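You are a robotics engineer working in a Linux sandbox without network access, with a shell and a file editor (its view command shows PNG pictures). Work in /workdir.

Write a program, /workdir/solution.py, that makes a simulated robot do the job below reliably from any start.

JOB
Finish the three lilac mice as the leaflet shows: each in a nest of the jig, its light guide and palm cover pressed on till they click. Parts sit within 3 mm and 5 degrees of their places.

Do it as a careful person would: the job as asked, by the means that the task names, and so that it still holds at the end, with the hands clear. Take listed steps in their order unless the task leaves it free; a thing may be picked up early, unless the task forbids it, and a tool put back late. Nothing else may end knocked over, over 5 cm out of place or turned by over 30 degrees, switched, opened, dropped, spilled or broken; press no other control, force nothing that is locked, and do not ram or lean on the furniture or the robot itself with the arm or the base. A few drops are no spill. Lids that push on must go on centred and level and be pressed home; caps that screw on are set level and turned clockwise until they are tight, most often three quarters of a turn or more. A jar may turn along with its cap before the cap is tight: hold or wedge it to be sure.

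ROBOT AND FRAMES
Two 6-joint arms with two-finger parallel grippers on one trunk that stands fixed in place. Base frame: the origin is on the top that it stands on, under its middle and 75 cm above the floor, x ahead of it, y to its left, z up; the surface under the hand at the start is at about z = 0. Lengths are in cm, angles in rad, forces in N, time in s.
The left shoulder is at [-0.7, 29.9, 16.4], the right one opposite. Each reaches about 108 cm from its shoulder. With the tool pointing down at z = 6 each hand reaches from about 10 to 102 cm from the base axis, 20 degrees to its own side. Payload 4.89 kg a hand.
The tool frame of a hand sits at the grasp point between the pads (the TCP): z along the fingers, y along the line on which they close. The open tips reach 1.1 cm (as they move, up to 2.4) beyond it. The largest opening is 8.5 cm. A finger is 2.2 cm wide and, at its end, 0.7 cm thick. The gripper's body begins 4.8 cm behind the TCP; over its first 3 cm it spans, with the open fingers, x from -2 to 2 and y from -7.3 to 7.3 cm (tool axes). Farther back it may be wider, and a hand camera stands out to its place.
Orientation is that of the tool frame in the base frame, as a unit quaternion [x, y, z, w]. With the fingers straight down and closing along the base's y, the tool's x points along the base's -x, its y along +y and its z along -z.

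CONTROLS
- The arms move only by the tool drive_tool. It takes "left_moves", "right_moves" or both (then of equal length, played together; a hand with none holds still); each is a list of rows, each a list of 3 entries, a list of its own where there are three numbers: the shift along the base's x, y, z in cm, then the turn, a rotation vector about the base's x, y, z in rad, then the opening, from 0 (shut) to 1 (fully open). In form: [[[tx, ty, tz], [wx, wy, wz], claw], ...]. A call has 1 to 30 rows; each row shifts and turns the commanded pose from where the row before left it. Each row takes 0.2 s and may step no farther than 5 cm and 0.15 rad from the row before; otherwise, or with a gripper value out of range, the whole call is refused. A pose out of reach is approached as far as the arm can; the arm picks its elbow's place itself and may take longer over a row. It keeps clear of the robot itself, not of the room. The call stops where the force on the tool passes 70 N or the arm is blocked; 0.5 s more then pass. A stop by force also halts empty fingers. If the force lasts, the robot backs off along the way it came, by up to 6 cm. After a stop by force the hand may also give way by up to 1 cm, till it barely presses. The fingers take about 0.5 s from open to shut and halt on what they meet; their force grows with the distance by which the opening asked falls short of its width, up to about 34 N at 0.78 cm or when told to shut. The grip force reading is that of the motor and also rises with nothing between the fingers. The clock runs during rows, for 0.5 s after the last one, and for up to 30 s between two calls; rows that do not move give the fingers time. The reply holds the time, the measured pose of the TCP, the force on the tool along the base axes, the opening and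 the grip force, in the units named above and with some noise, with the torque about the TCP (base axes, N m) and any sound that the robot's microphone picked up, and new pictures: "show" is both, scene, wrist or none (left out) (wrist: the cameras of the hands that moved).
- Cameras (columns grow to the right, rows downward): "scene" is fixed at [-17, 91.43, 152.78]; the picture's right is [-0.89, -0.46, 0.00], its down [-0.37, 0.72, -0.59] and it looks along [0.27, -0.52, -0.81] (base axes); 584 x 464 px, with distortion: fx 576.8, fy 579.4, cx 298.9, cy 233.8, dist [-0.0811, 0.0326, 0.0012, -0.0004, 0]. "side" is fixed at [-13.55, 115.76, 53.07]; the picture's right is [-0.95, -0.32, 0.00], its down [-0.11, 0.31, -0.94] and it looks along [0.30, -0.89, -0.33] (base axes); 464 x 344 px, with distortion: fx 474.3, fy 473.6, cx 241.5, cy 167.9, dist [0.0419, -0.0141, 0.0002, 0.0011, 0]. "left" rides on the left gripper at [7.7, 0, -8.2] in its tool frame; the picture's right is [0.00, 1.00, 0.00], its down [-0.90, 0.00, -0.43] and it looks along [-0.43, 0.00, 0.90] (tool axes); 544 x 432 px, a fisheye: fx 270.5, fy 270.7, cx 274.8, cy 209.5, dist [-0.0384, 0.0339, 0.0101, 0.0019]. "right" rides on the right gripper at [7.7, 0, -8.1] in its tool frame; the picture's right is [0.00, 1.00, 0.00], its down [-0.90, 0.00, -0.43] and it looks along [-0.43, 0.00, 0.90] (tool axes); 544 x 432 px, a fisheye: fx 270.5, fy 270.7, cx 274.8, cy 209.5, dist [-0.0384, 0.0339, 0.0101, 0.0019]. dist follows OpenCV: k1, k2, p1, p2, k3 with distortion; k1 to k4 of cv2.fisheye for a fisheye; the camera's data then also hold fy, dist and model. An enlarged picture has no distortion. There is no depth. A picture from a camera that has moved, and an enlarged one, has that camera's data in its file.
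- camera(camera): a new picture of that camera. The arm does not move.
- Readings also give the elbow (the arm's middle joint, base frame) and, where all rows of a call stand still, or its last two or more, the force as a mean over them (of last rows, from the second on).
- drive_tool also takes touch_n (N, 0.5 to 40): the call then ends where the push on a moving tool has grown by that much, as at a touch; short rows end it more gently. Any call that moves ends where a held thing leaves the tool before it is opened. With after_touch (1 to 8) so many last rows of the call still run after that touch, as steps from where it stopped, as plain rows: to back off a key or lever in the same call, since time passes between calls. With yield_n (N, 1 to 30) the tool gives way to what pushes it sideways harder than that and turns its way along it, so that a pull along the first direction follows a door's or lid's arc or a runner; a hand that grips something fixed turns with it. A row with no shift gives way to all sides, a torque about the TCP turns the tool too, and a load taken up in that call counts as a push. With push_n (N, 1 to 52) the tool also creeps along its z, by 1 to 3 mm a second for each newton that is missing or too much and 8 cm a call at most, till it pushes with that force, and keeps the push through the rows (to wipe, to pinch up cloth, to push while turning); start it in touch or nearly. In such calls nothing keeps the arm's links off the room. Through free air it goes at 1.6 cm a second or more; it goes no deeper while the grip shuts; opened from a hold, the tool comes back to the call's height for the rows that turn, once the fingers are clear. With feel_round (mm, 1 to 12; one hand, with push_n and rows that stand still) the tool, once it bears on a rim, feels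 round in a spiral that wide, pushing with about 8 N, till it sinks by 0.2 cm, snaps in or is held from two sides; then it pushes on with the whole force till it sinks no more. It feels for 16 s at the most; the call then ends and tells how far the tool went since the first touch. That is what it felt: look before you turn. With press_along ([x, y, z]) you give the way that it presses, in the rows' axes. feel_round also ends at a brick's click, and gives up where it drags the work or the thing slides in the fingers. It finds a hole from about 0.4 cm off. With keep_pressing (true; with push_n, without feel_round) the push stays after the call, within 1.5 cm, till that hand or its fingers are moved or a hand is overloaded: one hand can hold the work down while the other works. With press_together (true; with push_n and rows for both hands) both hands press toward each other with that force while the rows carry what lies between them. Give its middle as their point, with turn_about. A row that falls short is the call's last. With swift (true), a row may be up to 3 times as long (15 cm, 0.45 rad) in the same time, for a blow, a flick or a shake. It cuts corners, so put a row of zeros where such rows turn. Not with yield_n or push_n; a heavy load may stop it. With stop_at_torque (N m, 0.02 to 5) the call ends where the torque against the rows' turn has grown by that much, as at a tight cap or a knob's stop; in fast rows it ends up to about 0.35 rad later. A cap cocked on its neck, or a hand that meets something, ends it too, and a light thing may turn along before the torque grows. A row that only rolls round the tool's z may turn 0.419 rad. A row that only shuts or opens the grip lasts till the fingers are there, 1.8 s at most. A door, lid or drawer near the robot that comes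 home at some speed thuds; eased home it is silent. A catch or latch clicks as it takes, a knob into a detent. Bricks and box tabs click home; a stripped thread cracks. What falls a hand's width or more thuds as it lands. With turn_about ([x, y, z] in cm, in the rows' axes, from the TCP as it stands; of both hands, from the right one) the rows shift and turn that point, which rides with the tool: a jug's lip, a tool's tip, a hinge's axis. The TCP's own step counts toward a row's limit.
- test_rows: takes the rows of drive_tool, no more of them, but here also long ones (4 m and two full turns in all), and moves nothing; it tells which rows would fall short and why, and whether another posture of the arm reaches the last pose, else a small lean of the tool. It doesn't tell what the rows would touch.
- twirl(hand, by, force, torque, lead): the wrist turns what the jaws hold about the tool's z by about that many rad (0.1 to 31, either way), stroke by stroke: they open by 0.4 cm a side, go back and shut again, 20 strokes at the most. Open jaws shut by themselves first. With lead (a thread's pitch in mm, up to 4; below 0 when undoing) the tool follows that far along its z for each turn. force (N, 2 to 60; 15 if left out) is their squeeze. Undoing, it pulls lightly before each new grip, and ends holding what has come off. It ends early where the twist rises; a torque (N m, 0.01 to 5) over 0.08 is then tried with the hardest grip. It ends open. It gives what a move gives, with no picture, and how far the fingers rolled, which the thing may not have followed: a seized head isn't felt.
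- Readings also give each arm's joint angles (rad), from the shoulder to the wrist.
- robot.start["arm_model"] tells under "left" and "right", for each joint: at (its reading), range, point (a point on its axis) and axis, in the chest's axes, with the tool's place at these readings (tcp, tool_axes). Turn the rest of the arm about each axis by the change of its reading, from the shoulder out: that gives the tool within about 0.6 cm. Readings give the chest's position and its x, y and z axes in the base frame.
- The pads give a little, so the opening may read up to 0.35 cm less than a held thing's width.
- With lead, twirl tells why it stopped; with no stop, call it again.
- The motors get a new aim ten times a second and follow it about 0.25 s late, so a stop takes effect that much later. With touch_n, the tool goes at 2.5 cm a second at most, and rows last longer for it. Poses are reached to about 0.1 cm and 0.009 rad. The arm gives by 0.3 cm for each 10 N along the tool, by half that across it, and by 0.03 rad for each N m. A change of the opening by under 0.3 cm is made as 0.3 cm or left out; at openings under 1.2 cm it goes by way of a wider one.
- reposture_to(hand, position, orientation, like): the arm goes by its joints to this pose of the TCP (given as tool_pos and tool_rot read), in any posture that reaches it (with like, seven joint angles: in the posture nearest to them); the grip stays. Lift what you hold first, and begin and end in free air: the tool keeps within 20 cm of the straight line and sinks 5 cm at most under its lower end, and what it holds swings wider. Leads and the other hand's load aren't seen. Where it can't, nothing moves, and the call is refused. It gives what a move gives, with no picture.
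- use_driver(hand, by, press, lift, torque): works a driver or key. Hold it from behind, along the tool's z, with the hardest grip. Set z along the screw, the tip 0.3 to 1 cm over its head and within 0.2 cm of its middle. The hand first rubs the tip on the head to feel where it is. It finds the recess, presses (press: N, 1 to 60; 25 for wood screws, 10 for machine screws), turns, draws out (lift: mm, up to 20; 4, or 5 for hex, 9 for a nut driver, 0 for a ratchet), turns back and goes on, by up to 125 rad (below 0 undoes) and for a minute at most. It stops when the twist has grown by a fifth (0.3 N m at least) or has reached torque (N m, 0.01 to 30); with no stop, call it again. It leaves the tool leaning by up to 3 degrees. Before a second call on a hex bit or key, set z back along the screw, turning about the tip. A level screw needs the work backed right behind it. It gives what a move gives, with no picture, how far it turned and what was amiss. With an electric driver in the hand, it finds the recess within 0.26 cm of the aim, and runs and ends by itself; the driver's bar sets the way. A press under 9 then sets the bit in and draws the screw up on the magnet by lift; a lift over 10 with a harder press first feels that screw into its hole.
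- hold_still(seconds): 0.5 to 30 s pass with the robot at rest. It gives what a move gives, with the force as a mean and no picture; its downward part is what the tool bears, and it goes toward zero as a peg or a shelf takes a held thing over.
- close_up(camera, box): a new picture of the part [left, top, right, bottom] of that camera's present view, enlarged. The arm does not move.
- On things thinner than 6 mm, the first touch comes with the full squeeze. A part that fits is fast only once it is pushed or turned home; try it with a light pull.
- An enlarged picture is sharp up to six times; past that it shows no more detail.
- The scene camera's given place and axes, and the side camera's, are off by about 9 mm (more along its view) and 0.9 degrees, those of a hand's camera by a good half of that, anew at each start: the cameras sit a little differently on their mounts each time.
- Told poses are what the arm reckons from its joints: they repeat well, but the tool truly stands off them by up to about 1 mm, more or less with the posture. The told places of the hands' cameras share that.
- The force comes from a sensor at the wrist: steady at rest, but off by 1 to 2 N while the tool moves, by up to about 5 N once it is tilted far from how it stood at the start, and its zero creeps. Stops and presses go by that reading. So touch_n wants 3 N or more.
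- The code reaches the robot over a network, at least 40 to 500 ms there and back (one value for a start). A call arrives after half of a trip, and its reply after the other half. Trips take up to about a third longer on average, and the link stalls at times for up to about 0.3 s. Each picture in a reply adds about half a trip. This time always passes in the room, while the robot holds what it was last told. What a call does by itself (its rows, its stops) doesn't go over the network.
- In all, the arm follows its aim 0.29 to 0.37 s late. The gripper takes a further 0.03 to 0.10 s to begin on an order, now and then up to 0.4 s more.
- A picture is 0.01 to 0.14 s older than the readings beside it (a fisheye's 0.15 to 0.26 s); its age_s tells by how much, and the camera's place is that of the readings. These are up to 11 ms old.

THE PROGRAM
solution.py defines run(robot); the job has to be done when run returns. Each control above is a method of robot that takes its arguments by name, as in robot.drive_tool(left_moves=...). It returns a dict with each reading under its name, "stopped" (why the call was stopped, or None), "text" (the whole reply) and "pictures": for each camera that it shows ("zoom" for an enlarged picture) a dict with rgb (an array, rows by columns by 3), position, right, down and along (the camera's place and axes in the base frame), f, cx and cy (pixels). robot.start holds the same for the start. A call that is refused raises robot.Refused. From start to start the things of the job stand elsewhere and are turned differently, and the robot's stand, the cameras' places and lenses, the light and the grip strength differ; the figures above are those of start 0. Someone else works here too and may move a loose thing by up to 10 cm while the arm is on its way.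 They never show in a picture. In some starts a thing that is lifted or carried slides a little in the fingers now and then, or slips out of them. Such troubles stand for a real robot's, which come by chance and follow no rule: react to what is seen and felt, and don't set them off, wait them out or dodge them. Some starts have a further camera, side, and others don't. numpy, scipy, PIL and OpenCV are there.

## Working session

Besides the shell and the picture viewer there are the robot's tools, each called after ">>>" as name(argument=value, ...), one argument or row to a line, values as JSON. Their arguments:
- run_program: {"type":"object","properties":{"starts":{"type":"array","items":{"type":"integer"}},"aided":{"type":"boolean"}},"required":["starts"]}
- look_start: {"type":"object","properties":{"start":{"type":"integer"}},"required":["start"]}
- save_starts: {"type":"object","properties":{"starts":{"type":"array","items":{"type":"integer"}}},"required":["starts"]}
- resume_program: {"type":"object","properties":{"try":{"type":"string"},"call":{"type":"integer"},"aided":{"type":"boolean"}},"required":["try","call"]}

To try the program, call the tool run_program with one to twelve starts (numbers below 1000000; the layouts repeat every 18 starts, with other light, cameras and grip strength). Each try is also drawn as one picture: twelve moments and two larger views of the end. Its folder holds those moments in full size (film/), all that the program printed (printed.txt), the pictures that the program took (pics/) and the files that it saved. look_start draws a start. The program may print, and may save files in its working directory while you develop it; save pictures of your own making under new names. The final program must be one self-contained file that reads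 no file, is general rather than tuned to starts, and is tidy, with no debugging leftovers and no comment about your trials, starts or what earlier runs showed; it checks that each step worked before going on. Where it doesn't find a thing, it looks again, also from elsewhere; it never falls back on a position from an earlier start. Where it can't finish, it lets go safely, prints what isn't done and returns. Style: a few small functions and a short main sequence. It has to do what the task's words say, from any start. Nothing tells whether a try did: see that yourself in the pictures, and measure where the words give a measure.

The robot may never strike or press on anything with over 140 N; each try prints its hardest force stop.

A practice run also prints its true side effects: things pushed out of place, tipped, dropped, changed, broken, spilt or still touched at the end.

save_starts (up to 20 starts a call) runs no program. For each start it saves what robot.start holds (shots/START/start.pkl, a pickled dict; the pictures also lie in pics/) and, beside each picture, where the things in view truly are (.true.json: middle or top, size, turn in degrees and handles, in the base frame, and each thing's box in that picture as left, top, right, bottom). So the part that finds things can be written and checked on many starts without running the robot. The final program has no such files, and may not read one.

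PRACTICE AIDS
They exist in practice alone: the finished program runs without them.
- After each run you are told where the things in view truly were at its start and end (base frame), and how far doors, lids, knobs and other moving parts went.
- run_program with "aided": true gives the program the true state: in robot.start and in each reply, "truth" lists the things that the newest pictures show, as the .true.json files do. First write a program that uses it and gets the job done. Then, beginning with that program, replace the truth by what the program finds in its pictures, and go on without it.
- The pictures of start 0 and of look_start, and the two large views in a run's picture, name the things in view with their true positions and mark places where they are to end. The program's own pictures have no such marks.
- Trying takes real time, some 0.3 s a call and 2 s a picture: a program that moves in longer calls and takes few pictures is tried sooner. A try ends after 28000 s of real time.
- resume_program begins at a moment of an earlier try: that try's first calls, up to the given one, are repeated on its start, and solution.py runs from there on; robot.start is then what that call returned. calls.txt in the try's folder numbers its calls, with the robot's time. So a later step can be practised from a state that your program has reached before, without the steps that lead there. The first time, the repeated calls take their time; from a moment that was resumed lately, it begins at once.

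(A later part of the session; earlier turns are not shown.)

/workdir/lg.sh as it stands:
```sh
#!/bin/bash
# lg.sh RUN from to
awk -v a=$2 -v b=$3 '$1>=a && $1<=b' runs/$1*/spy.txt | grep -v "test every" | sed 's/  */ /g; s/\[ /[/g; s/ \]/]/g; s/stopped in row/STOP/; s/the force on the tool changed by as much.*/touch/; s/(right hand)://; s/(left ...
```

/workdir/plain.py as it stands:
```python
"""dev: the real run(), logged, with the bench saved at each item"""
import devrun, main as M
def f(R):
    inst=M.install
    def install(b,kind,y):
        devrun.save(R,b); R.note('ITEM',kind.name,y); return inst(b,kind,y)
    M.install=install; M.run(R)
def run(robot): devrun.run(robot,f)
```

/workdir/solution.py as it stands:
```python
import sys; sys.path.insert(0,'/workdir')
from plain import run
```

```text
truly, parts that move: yellow speed button slides from 0 (shut) to 1 (open) mm: -0 at the start, -0 to -0 on the way, -0 at the end; right mouse button turns from 0 (shut) to 1 (open) degrees: -0 at the start, -0 to -0 on the way, -0 at the end; scroll wheel turns from 0 (shut) to 360 (open) degrees: -0 at the start, -0 to -0 on the way, -0 at the end; left mouse button turns from 0 (shut) to 1 (open) degrees: -0 at the start, -0 to -0 on the way, -0 at the end; yellow thumb button slides from 0 (shut) to 1 (open) mm: -0 at the start, -0 to -0 on the way, -0 at the end; left mouse button turns from 0 (shut) to 1 (open) degrees: -0 at the start, -0 to -0 on the way, -0 at the end; left mouse button turns from 0 (shut) to 1 (open) degrees: -0 at the start, -0 to -0 on the way, -0 at the end; right mouse button turns from 0 (shut) to 1 (open) degrees: -0 at the start, -0 to -0 on the way, -0 at the end
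calls 444 pics 89 t 784.0 real 589

start 403: the program ran to its end; ended at 802 s after 464 calls; force stops 1, the hardest at 70 N; side effects: none; picture: runs/072_start403/film.png
truly, at the start (base frame, cm): bare lilac mouse middle [26.9, 20.9, 1.9], turned 124.0 degrees; bare lilac mouse middle [53.9, 21.6, 1.9], turned 19.0 degrees; bare lilac mouse middle [23.0, 40.0, 1.9], turned 96.0 degrees; pink light guide middle [23.8, -28.8, 1.6], turned -90.0 degrees; lilac palm cover middle [23.5, -37.1, 1.6], turned -86.0 degrees; pink light guide middle [32.0, -28.8, 1.6], turned -90.0 degrees; lilac palm cover middle [32.9, -37.2, 1.6], turned -89.0 degrees; pink light guide middle [40.2, -28.8, 1.6], turned -90.0 degrees; lilac palm cover middle [40.6, -38.5, 1.6], turned -82.0 degrees; leaflet middle [58.7, -10.1, 13.3], turned -81.0 degrees; left mouse button middle [56.5, 19.7, 2.7], turned to -0.0 degrees (shut 0.0, open 1.0); scroll wheel middle [55.0, 18.3, 2.4], turned to -0.0 degrees (shut 0.0, open 360.0); yellow speed button middle [54.2, 20.7, 3.4], slid to -0.0 (shut 0.0, open 0.1); right mouse button middle [53.1, 18.5, 2.7], turned to -0.0 degrees (shut 0.0, open 1.0); right mouse button middle [30.1, 20.8, 2.7], turned to -0.0 degrees (shut 0.0, open 1.0)
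truly, at the end (base frame, cm): bare lilac mouse middle [32.7, -15.0, 2.9], turned -90.0 degrees; bare lilac mouse middle [32.8, -5.1, 2.9], turned -90.0 degrees; bare lilac mouse middle [32.7, 4.9, 2.9], turned -90.0 degrees; pink light guide middle [33.8, 5.0, 3.8], turned -90.0 degrees; lilac palm cover middle [36.6, 5.0, 3.4], turned -89.0 degrees; pink light guide middle [33.8, -5.1, 3.8], turned -90.0 degrees; lilac palm cover middle [36.6, -5.0, 3.4], turned -89.0 degrees; pink light guide middle [33.8, -15.0, 3.8], turned -90.0 degrees; lilac palm cover middle [36.6, -15.0, 3.4], turned -89.0 degrees; yellow speed button middle [31.8, 4.9, 4.4], slid to -0.0 (shut 0.0, open 0.1); right mouse button middle [30.1, 6.8, 3.7], turned to -0.0 degrees (shut 0.0, open 1.0); left mouse button middle [30.1, 3.1, 3.7], turned to -0.0 degrees (shut 0.0, open 1.0); yellow thumb button middle [31.5, 1.9, 3.2], slid to -0.0 (shut 0.0, open 0.1); scroll wheel middle [29.3, 4.9, 3.4], turned to -0.0 degrees (shut 0.0, open 360.0); yellow speed button middle [31.8, -5.1, 4.4], slid to -0.0 (shut 0.0, open 0.1); right mouse button middle [30.1, -3.2, 3.7], turned to -0.0 degrees (shut 0.0, open 1.0)
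truly, parts that move: left mouse button turns from 0 (shut) to 1 (open) degrees: -0 at the start, -0 to -0 on the way, -0 at the end; scroll wheel turns from 0 (shut) to 360 (open) degrees: -0 at the start, -0 to -0 on the way, -0 at the end; yellow speed button slides from 0 (shut) to 1 (open) mm: -0 at the start, -0 to -0 on the way, -0 at the end; right mouse button turns from 0 (shut) to 1 (open) degrees: -0 at the start, -0 to -0 on the way, -0 at the end; right mouse button turns from 0 (shut) to 1 (open) degrees: -0 at the start, -0 to -0 on the way, -0 at the end; right mouse button turns from 0 (shut) to 1 (open) degrees: -0 at the start, -0 to -0 on the way, -0 at the end; yellow thumb button slides from 0 (shut) to 1 (open) mm: -0 at the start, -0 to -0 on the way, -0 at the end; scroll wheel turns from 0 (shut) to 360 (open) degrees: -0 at the start, -0 to -0 on the way, -0 at the end
calls 464 pics 90 t 802.3 real 617

start 404: the program ran to its end; ended at 720 s after 445 calls; force stops 0; side effects: none; picture: runs/072_start404/film.png
truly, at the start (base frame, cm): bare lilac mouse middle [9.9, 24.9, 1.9], turned -47.0 degrees; bare lilac mouse middle [32.8, 61.5, 1.9], turned -82.0 degrees; bare lilac mouse middle [14.9, 72.9, 1.9], turned -47.0 degrees; pink light guide middle [23.8, 1.2, 1.6], turned -90.0 degrees; lilac palm cover middle [24.1, -8.0, 1.6], turned -93.0 degrees; pink light guide middle [32.0, 1.2, 1.6], turned -90.0 degrees; lilac palm cover middle [31.3, -7.7, 1.6], turned -90.0 degrees; pink light guide middle [40.2, 1.2, 1.6], turned -90.0 degrees; lilac palm cover middle [41.2, -7.2, 1.6], turned -88.0 degrees; yellow speed button middle [31.8, 61.3, 3.4], slid to -0.0 (shut 0.0, open 0.1); yellow thumb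 button middle [32.0, 58.3, 2.2], slid to -0.0 (shut 0.0, open 0.1); left mouse button middle [30.4, 59.3, 2.7], turned to -0.0 degrees (shut 0.0, open 1.0); scroll wheel middle [29.4, 61.0, 2.4], turned to -0.0 degrees (shut 0.0, open 360.0); right mouse button middle [29.9, 62.9, 2.7], turned to -0.0 degrees (shut 0.0, open 1.0); leaflet middle [58.0, 24.2, 13.3], turned -88.0 degrees; yellow thumb button middle [16.1, 69.8, 2.2], slid to -0.0 (shut 0.0, open 0.1)
truly, at the end (base frame, cm): bare lilac mouse middle [32.7, 35.1, 2.9], turned -90.0 degrees; bare lilac mouse middle [32.7, 15.0, 2.9], turned -90.0 degrees; bare lilac mouse middle [32.7, 25.1, 2.9], turned -90.0 degrees; pink light guide middle [33.7, 35.1, 3.8], turned -89.0 degrees; lilac palm cover middle [36.5, 35.1, 3.4], turned -90.0 degrees; pink light guide middle [33.8, 25.1, 3.8], turned -90.0 degrees; lilac palm cover middle [36.6, 25.1, 3.4], turned -91.0 degrees; pink light guide middle [33.7, 15.0, 3.8], turned -91.0 degrees; lilac palm cover middle [36.5, 15.0, 3.4], turned -91.0 degrees; yellow speed button middle [31.7, 35.1, 4.4], slid to -0.0 (shut 0.0, open 0.1); left mouse button middle [30.0, 33.3, 3.7], turned to -0.0 degrees (shut 0.0, open 1.0); right mouse button middle [30.0, 36.9, 3.7], turned to -0.0 degrees (shut 0.0, open 1.0); yellow thumb button middle [31.4, 32.0, 3.2], slid to -0.0 (shut 0.0, open 0.1); scroll wheel middle [29.2, 35.1, 3.4], turned to -0.0 degrees (shut 0.0, open 360.0); yellow speed button middle [31.8, 25.1, 4.4], slid to -0.0 (shut 0.0, open 0.1); right mouse button middle [30.1, 26.9, 3.7], turned to -0.0 degrees (shut 0.0, open 1.0)
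truly, parts that move: yellow speed button slides from 0 (shut) to 1 (open) mm: -0 at the start, -0 to -0 on the way, -0 at the end; yellow thumb button slides from 0 (shut) to 1 (open) mm: -0 at the start, -0 to -0 on the way, -0 at the end; left mouse button turns from 0 (shut) to 1 (open) degrees: -0 at the start, -0 to -0 on the way, -0 at the end; scroll wheel turns from 0 (shut) to 360 (open) degrees: -0 at the start, -0 to -0 on the way, -0 at the end; right mouse button turns from 0 (shut) to 1 (open) degrees: -0 at the start, -0 to -0 on the way, -0 at the end; left mouse button turns from 0 (shut) to 1 (open) degrees: -0 at the start, -0 to -0 on the way, -0 at the end; left mouse button turns from 0 (shut) to 1 (open) degrees: -0 at the start, -0 to -0 on the way, -0 at the end; left mouse button turns from 0 (shut) to 1 (open) degrees: -0 at the start, -0 to -0 on the way, -0 at the end
calls 445 pics 94 t 720.4 real 573

start 405: the program ran to its end; ended at 1057 s after 582 calls; force stops 0; side effects: none; picture: runs/072_start405/film.png
truly, at the start (base frame, cm): bare lilac mouse middle [44.7, 41.4, 1.9], turned 89.0 degrees; bare lilac mouse middle [21.9, 13.6, 1.9], turned 42.0 degrees; bare lilac mouse middle [37.2, 25.2, 1.9], turned 151.0 degrees; pink light guide middle [28.8, -33.8, 1.6], turned -90.0 degrees; lilac palm cover middle [29.0, -43.0, 1.6], turned -89.0 degrees; pink light guide middle [37.0, -33.8, 1.6], turned -90.0 degrees; lilac palm cover middle [36.8, -42.8, 1.6], turned -99.0 degrees; pink light guide middle [45.2, -33.8, 1.6], turned -90.0 degrees; lilac palm cover middle [44.5, -44.2, 1.6], turned -87.0 degrees; leaflet middle [60.7, 1.7, 13.3], turned -85.0 degrees; right mouse button middle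 [40.0, 26.6, 2.7], turned to -0.0 degrees (shut 0.0, open 1.0); yellow speed button middle [37.6, 26.0, 3.4], slid to -0.0 (shut 0.0, open 0.1); scroll wheel middle [38.8, 28.2, 2.4], turned to -0.0 degrees (shut 0.0, open 360.0); left mouse button middle [36.8, 28.4, 2.7], turned to -0.0 degrees (shut 0.0, open 1.0); left mouse button middle [25.1, 12.8, 2.7], turned to -0.0 degrees (shut 0.0, open 1.0); yellow thumb button middle [25.1, 14.7, 2.2], slid to -0.0 (shut 0.0, open 0.1)
truly, at the end (base frame, cm): bare lilac mouse middle [37.7, 0.1, 2.9], turned -90.0 degrees; bare lilac mouse middle [37.7, -9.9, 2.9], turned -90.0 degrees; bare lilac mouse middle [37.6, -20.1, 2.9], turned -90.0 degrees; pink light guide middle [38.7, 0.1, 3.8], turned -90.0 degrees; lilac palm cover middle [41.5, 0.1, 3.4], turned -90.0 degrees; pink light guide middle [38.8, -9.9, 3.8], turned -90.0 degrees; lilac palm cover middle [41.6, -9.9, 3.4], turned -90.0 degrees; pink light guide middle [38.7, -20.1, 3.8], turned -90.0 degrees; lilac palm cover middle [41.5, -20.1, 3.4], turned -90.0 degrees; yellow speed button middle [36.7, 0.1, 4.4], slid to -0.0 (shut 0.0, open 0.1); left mouse button middle [35.0, -1.7, 3.7], turned to -0.0 degrees (shut 0.0, open 1.0); right mouse button middle [35.0, 1.9, 3.7], turned to -0.0 degrees (shut 0.0, open 1.0); yellow thumb button middle [36.4, -3.0, 3.2], slid to -0.0 (shut 0.0, open 0.1); yellow speed button middle [36.8, -9.9, 4.4], slid to -0.0 (shut 0.0, open 0.1); leaflet middle [60.7, 1.7, 13.3], turned -85.0 degrees; scroll wheel middle [34.2, 0.1, 3.4], turned to -0.3 degrees (shut 0.0, open 360.0)
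truly, parts that move: right mouse button turns from 0 (shut) to 1 (open) degrees: -0 at the start, -0 to -0 on the way, -0 at the end; yellow speed button slides from 0 (shut) to 1 (open) mm: -0 at the start, -0 to -0 on the way, -0 at the end; scroll wheel turns from 0 (shut) to 360 (open) degrees: -0 at the start, -0.3 to -0 on the way, -0.3 at the end; left mouse button turns from 0 (shut) to 1 (open) degrees: -0 at the start, -0 to -0 on the way, -0 at the end; left mouse button turns from 0 (shut) to 1 (open) degrees: -0 at the start, -0 to -0 on the way, -0 at the end; yellow thumb button slides from 0 (shut) to 1 (open) mm: -0 at the start, -0 to -0 on the way, -0 at the end; left mouse button turns from 0 (shut) to 1 (open) degrees: -0 at the start, -0 to -0 on the way, -0 at the end; left mouse button turns from 0 (shut) to 1 (open) degrees: -0 at the start, -0 to -0 on the way, -0 at the end
133 left : stopped in row 30 (left hand): held thing lef
442 left : stopped in row 15 (left hand): held thing lef
475 palm cover is not there.
calls 582 pics 119 t 1056.9 real 761

start 406: the program ran to its end; ended at 1005 s after 535 calls; force stops 0; side effects: none; picture: runs/072_start406/film.png
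truly, at the start (base frame, cm): bare lilac mouse middle [42.6, 18.4, 1.9], turned 89.0 degrees; bare lilac mouse middle [14.1, 10.5, 1.9], turned -99.0 degrees; bare lilac mouse middle [21.8, 36.2, 1.9], turned 137.0 degrees; pink light guide middle [28.8, -33.8, 1.6], turned -90.0 degrees; lilac palm cover middle [27.5, -42.8, 1.6], turned -94.0 degrees; pink light guide middle [37.0, -33.8, 1.6], turned -90.0 degrees; lilac palm cover middle [37.8, -43.5, 1.6], turned -89.0 degrees; pink light guide middle [45.2, -33.8, 1.6], turned -90.0 degrees; lilac palm cover middle [45.7, -42.6, 1.6], turned -86.0 degrees; leaflet middle [63.3, -7.0, 13.3], turned -92.0 degrees; right mouse button middle [45.2, 16.5, 2.7], turned to -0.0 degrees (shut 0.0, open 1.0); yellow speed button middle [43.6, 18.3, 3.4], slid to -0.0 (shut 0.0, open 0.1); scroll wheel middle [46.1, 18.3, 2.4], turned to -0.0 degrees (shut 0.0, open 360.0); left mouse button middle [45.3, 20.1, 2.7], turned to -0.0 degrees (shut 0.0, open 1.0)
truly, at the end (base frame, cm): bare lilac mouse middle [37.7, -19.9, 2.9], turned -89.0 degrees; bare lilac mouse middle [37.6, 0.1, 2.9], turned -89.0 degrees; bare lilac mouse middle [37.8, -10.0, 2.9], turned -90.0 degrees; pink light guide middle [38.7, 0.1, 3.8], turned -89.0 degrees; lilac palm cover middle [41.5, 0.1, 3.4], turned -89.0 degrees; pink light guide middle [38.8, -10.0, 3.8], turned -90.0 degrees; lilac palm cover middle [41.6, -10.0, 3.4], turned -91.0 degrees; pink light guide middle [38.8, -19.9, 3.8], turned -88.0 degrees; lilac palm cover middle [41.6, -19.9, 3.4], turned -89.0 degrees; yellow speed button middle [36.7, 0.0, 4.4], slid to -0.0 (shut 0.0, open 0.1); right mouse button middle [35.0, 1.9, 3.7], turned to -0.0 degrees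 (shut 0.0, open 1.0); left mouse button middle [35.0, -1.8, 3.7], turned to -0.0 degrees (shut 0.0, open 1.0); yellow thumb button middle [36.4, -3.0, 3.2], slid to -0.0 (shut 0.0, open 0.1); scroll wheel middle [34.2, 0.0, 3.4], turned to -0.0 degrees (shut 0.0, open 360.0); yellow speed button middle [36.8, -10.0, 4.4], slid to -0.0 (shut 0.0, open 0.1); right mouse button middle [35.1, -8.2, 3.7], turned to -0.0 degrees (shut 0.0, open 1.0)
truly, parts that move: right mouse button turns from 0 (shut) to 1 (open) degrees: -0 at the start, -0 to -0 on the way, -0 at the end; yellow speed button slides from 0 (shut) to 1 (open) mm: -0 at the start, -0 to -0 on the way, -0 at the end; scroll wheel turns from 0 (shut) to 360 (open) degrees: -0 at the start, -0 to -0 on the way, -0 at the end; left mouse button turns from 0 (shut) to 1 (open) degrees: -0 at the start, -0 to -0 on the way, -0 at the end; left mouse button turns from 0 (shut) to 1 (open) degrees: -0 at the start, -0 to -0 on the way, -0 at the end; scroll wheel turns from 0 (shut) to 360 (open) degrees: -0 at the start, -0 to -0 on the way, -0 at the end; left mouse button turns from 0 (shut) to 1 (open) degrees: -0 at the start, -0 to -0 on the way, -0 at the end; scroll wheel turns from 0 (shut) to 360 (open) degrees: -0 at the start, -0 to -0 on the way, -0 at the end
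174 right : stopped in row 6 (right hand): held thing le
calls 535 pics 97 t 1004.9 real 725

start 407: the program ran to its end; ended at 751 s after 439 calls; force stops 0; side effects: none; picture: runs/072_start407/film.png
truly, at the start (base frame, cm): bare lilac mouse middle [41.6, 11.8, 1.9], turned -82.0 degrees; bare lilac mouse middle [33.0, 24.4, 1.9], turned 88.0 degrees; bare lilac mouse middle [53.5, 32.6, 1.9], turned -153.0 degrees; pink light guide middle [28.8, -33.8, 1.6], turned -90.0 degrees; lilac palm cover middle [29.2, -43.6, 1.6], turned -94.0 degrees; pink light guide middle [37.0, -33.8, 1.6], turned -90.0 degrees; lilac palm cover middle [37.4, -43.7, 1.6], turned -83.0 degrees; pink light guide middle [45.2, -33.8, 1.6], turned -90.0 degrees; lilac palm cover middle [45.5, -43.4, 1.6], turned -86.0 degrees; leaflet middle [62.8, -10.9, 13.3], turned -84.0 degrees; yellow thumb button middle [40.8, 8.6, 2.2], slid to -0.0 (shut 0.0, open 0.1); yellow speed button middle [40.7, 11.7, 3.4], slid to -0.0 (shut 0.0, open 0.1); left mouse button middle [39.3, 9.6, 2.7], turned to -0.0 degrees (shut 0.0, open 1.0); scroll wheel middle [38.2, 11.3, 2.4], turned to -0.0 degrees (shut 0.0, open 360.0); right mouse button middle [38.8, 13.2, 2.7], turned to -0.0 degrees (shut 0.0, open 1.0); right mouse button middle [35.6, 22.4, 2.7], turned to -0.0 degrees (shut 0.0, open 1.0)
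truly, at the end (base frame, cm): bare lilac mouse middle [37.6, -20.0, 2.9], turned -90.0 degrees; bare lilac mouse middle [37.7, -9.9, 2.9], turned -90.0 degrees; bare lilac mouse middle [37.7, 0.1, 2.9], turned -91.0 degrees; pink light guide middle [38.8, 0.1, 3.8], turned -91.0 degrees; lilac palm cover middle [41.6, 0.0, 3.4], turned -89.0 degrees; pink light guide middle [38.8, -9.9, 3.8], turned -90.0 degrees; lilac palm cover middle [41.5, -20.0, 3.4], turned -89.0 degrees; pink light guide middle [38.7, -20.0, 3.8], turned -90.0 degrees; lilac palm cover middle [41.6, -9.9, 3.4], turned -90.0 degrees; yellow speed button middle [36.7, 0.1, 4.4], slid to -0.0 (shut 0.0, open 0.1); right mouse button middle [35.1, 2.0, 3.7], turned to -0.0 degrees (shut 0.0, open 1.0); left mouse button middle [35.0, -1.7, 3.7], turned to -0.0 degrees (shut 0.0, open 1.0); yellow thumb button middle [36.4, -3.0, 3.2], slid to -0.0 (shut 0.0, open 0.1); yellow speed button middle [36.8, -9.9, 4.4], slid to -0.0 (shut 0.0, open 0.1); scroll wheel middle [34.3, 0.2, 3.4], turned to 0.0 degrees (shut 0.0, open 360.0); right mouse button middle [35.1, -8.1, 3.7], turned to -0.0 degrees (shut 0.0, open 1.0)
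truly, parts that move: yellow thumb button slides from 0 (shut) to 1 (open) mm: -0 at the start, -0 to -0 on the way, -0 at the end; yellow speed button slides from 0 (shut) to 1 (open) mm: -0 at the start, -0 to -0 on the way, -0 at the end; left mouse button turns from 0 (shut) to 1 (open) degrees: -0 at the start, -0 to -0 on the way, -0 at the end; scroll wheel turns from 0 (shut) to 360 (open) degrees: -0 at the start, -0 to -0 on the way, 0 at the end; right mouse button turns from 0 (shut) to 1 (open) degrees: -0 at the start, -0 to -0 on the way, -0 at the end; right mouse button turns from 0 (shut) to 1 (open) degrees: -0 at the start, -0 to -0 on the way, -0 at the end; left mouse button turns from 0 (shut) to 1 (open) degrees: -0 at the start, -0 to -0 on the way, -0 at the end; right mouse button turns from 0 (shut) to 1 (open) degrees: -0 at the start, -0 to -0 on the way, -0 at the end
calls 439 pics 90 t 751.4 real 566
```

```bash
cd /workdir; ./lg.sh 072_start405 438 520 140 | grep -E " [MRIP] |PRINT|STOP|ITEM|DROP" | head -30; echo; ./lg.sh 072_start406 170 260 140 | grep -E " [RIP] |PRINT|STOP|ITEM|DROP" | head -14; cat inject.py injm.py injc.py
```

```text
442 l 23 t 757.6 p [31.89, -4.88, 10.46] F [-0.6, -0.1, 0.2] w 5.68 g 0.1 STOP 15  the held thing left the tool; the commanded pose is now t
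442 PRINT Trying again: the left arm did not arrive: STOP 15  the held thing left the tool; the commanded pose is now the measured one.
452 R l palm c #96 m=[0.83 0.51] at [17.82 -15.69 2.12 98.2 -5.78 1.35]
471 R l palm c #98 m=[0.79 0.63] at [17.89 -15.67 2.01 97.38 -5.64 6.54]
475 M pick_up l cover #99 m=0.58 NONE at [18.06 -15.8 2.95 94.32] d [-0.06 -0.03 0.96 -3.28 1.73 -12.27]
475 PRINT Trying again: the palm cover is not where it was expected.
484 R l tipped #101 m=[0.53 0.69] at [18.14 -15.94 1.35 92.74 -39.27 19.21]
485 R l tipped #102 m=[0.68 0.97] at [18.06 -15.91 1.13 99.99 24.19 173.74]
493 I #104 m=0.97 at [18.04 -15.9 1.02 100.28 24.13 174.11] up -0.41
498 M pick_up l cover #106 m=0.99 at [18.05 -15.92 1.04 100.08] d [-0.03 0. -0. 0.03 -1.48 0.2]
501 M pick_up l cover #107 m=1.00 at [18.02 -15.93 1.01 100.34] d [0.01 -0.03 0.02 -0.15 0.82 0.05]
511 l 9 {'touch_n': 5} t 924.6 p [40.57, 28.62, 3.46] F [-0.3, -0.2, 1.5] w 6.0 g 14.1 STOP 8  touch
517 M pick_up l cover #108 m=0.97 at [40. 27.99 0.99 -136.88] d [0.09 -0.01 0.19 1.72 0.21 -4.78]
520 M pick_up l cover #109 m=0.90 at [39.95 27.98 0.99 -138.5] d [0.04 0.03 -0.01 1.45 -0.4 0.75]

174 r 6 t 326.4 p [40.83, 18.52, 10.4] F [0.1, 0.0, -0.2] w 0.68 g 2.0 STOP 6  the held thing left the tool; the commanded pose is now the m
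174 PRINT Trying again: the right arm did not arrive: STOP 6  the held thing left the tool; the commanded pose is now the measured one.
184 R r mouse #30 m=[1. 0.35] at [38.94 17.57 0.03 177.88 0.06 0.06]
207 r 8 {'touch_n': 5} t 395.8 p [39.54, -9.97, 3.75] F [0.0, 0.6, 0.3] w 6.57 g 39.4 STOP 7  touch
210 ITEM mouse 10
215 R r mouse #37 m=[0.98] at [14.14 10.51 0.03 -8.85 -0.46 -0.15]
236 r 9 {'touch_n': 5} t 449.6 p [39.42, 0.03, 5.0] F [0.6, 0.5, 1.0] w 6.38 g 39.6 STOP 3  touch
239 ITEM light guide -10
244 R r light #44 m=[0.86] at [45.29 -33.79 1.47 -0.04 -0.2 -0.05]
251 r 20 {'touch_n': 3} t 478.7 p [45.14, -33.71, 5.12] F [0.2, 0.1, 0.1] w 0.0 g 30.2 STOP 12  touch
"""dev: whole job with drops put in at random rows of the carries"""
import devrun, main as M, numpy as np
P={'mouse':0,'light guide':1,'palm cover':.8,'fallen light guide':0,'tipped palm cover':0}
def f(R,P=P,N=1,kinds=None):
    rng=np.random.default_rng(int(abs(R.start['left_tool_pos'][0]*1000+R.start['right_tool_pos'][1]*77)))
    st=dict(left=None,n=0,arm=None); hold0,drive0=M.close_on,M.Arm.drive
    def hold(arm,kind,*a,**k):
        st['left']=None; r=hold0(arm,kind,*a,**k)
        if st['n']<N and rng.random()<P.get(kind.name,0): st.update(left=int(rng.integers(2,24 if kind is not M.MOUSE else 32)),arm=arm,kind=kind)
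        return r
    def drive(arm,rows,**o):
        if st['left'] is not None and arm is st['arm']:
            if arm.put_back_at is None or len(rows)==1 and arm.pose[2,3]<8.5: st['left']=None
            elif st['left']>=len(rows): st['left']-=len(rows)
            else:
                k=st['left']; st['left']=None; st['n']+=1; c=min(1,(float(arm.width)+1.2)/8.5)
                rr=rows[max(0,k-27):k]+[[a,b,c] for a,b,_ in rows[k:k+2]]
                if k>27: drive0(arm,rows[:k-27])
                arm.read(arm.robot.drive_tool(**{arm.side+'_moves':rr+[[M.STILL,M.STILL,c]]}))
                reply=dict(drive0(arm,[])); reply['stopped']='INJECTED '+st['kind'].name
                return reply
        return drive0(arm,rows,**o)
    M.close_on,M.Arm.drive=hold,drive
    b=M.Bench(R); b.set_up(); fails=0
    for kind in kinds or (M.MOUSE,M.GUIDE,M.COVER):
        for y in M.NEST_YS:
            st['n']=0; devrun.save(R,b); R.note('ITEM',kind.name,y)
            try: M.install(b,kind,y)
            except M.Trouble as t:
                M.print('FAILED',kind.name,y); fails+=1
                if kind is M.MOUSE or fails>1: return
    b.clear_up(); b.arm.rise(38)
def run(robot):
    pr=None
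    devrun.run(robot,f)
import devrun, inject, main as M
def run(robot): devrun.run(robot,lambda R: inject.f(R,{'mouse':1},3,[M.MOUSE]))
"""dev: whole job, with covers dropped over the mice"""
import devrun, main as M, numpy as np
def arm_drops(R,b,st,N,seed=0):
    rng=np.random.default_rng(seed+int(abs(R.start['left_tool_pos'][0]*1000+R.start['right_tool_pos'][1]*77)))
    hover0=M.hover
    def hover(arm,kind,held,goal):
        if kind is M.COVER and st['n']<N and M.norm((goal-arm.jig)[:2,3])<13:
            rows=arm.rows(arm.route(arm.pose,M.frame(z=5.5)@goal@M.inv(held)))
            at=M.place(M.inv(arm.jig),arm.pose[:3,3]+np.cumsum([r[0] for r in rows],0))
            ok=np.flatnonzero((abs(at[:,1])<14)&(abs(at[:,0]-.6)<7.5))
            if len(ok):
                k=int(rng.choice(ok)); st['n']+=1; c=min(1,(float(arm.width)+1.2)/8.5)
                rr=rows[max(0,k-27):k]+[[a,w,c] for a,w,_ in rows[k:k+2]]
                if k>27: arm.drive(rows[:k-27])
                arm.read(arm.robot.drive_tool(**{arm.side+'_moves':rr+[[M.STILL,M.STILL,c]]})); arm.drive([])
                R.note('DROP',at[k].round(1)); raise M.Trouble('INJECTED')
        return hover0(arm,kind,held,goal)
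    M.hover=hover
def f(R,N=2):
    st=dict(n=0); b=M.Bench(R); arm_drops(R,b,st,N); b.set_up()
    for kind in (M.MOUSE,M.GUIDE,M.COVER):
        for y in M.NEST_YS:
            st['n']=1 if y<0 else 0; devrun.save(R,b); R.note('ITEM',kind.name,y)
            try: M.install(b,kind,y)
            except M.Trouble as t:
                M.print('FAILED',kind.name,y); return
    b.clear_up(); b.arm.rise(38)
def run(robot): devrun.run(robot,f)
```

```bash
cd /workdir && rm -rf runs/06[3-6]_*/pics runs/06[3-6]_*/log.pkl; printf "import sys; sys.path.insert(0,'/workdir')\nfrom injg import run\n" > solution.py
```

```text
(no output)
```

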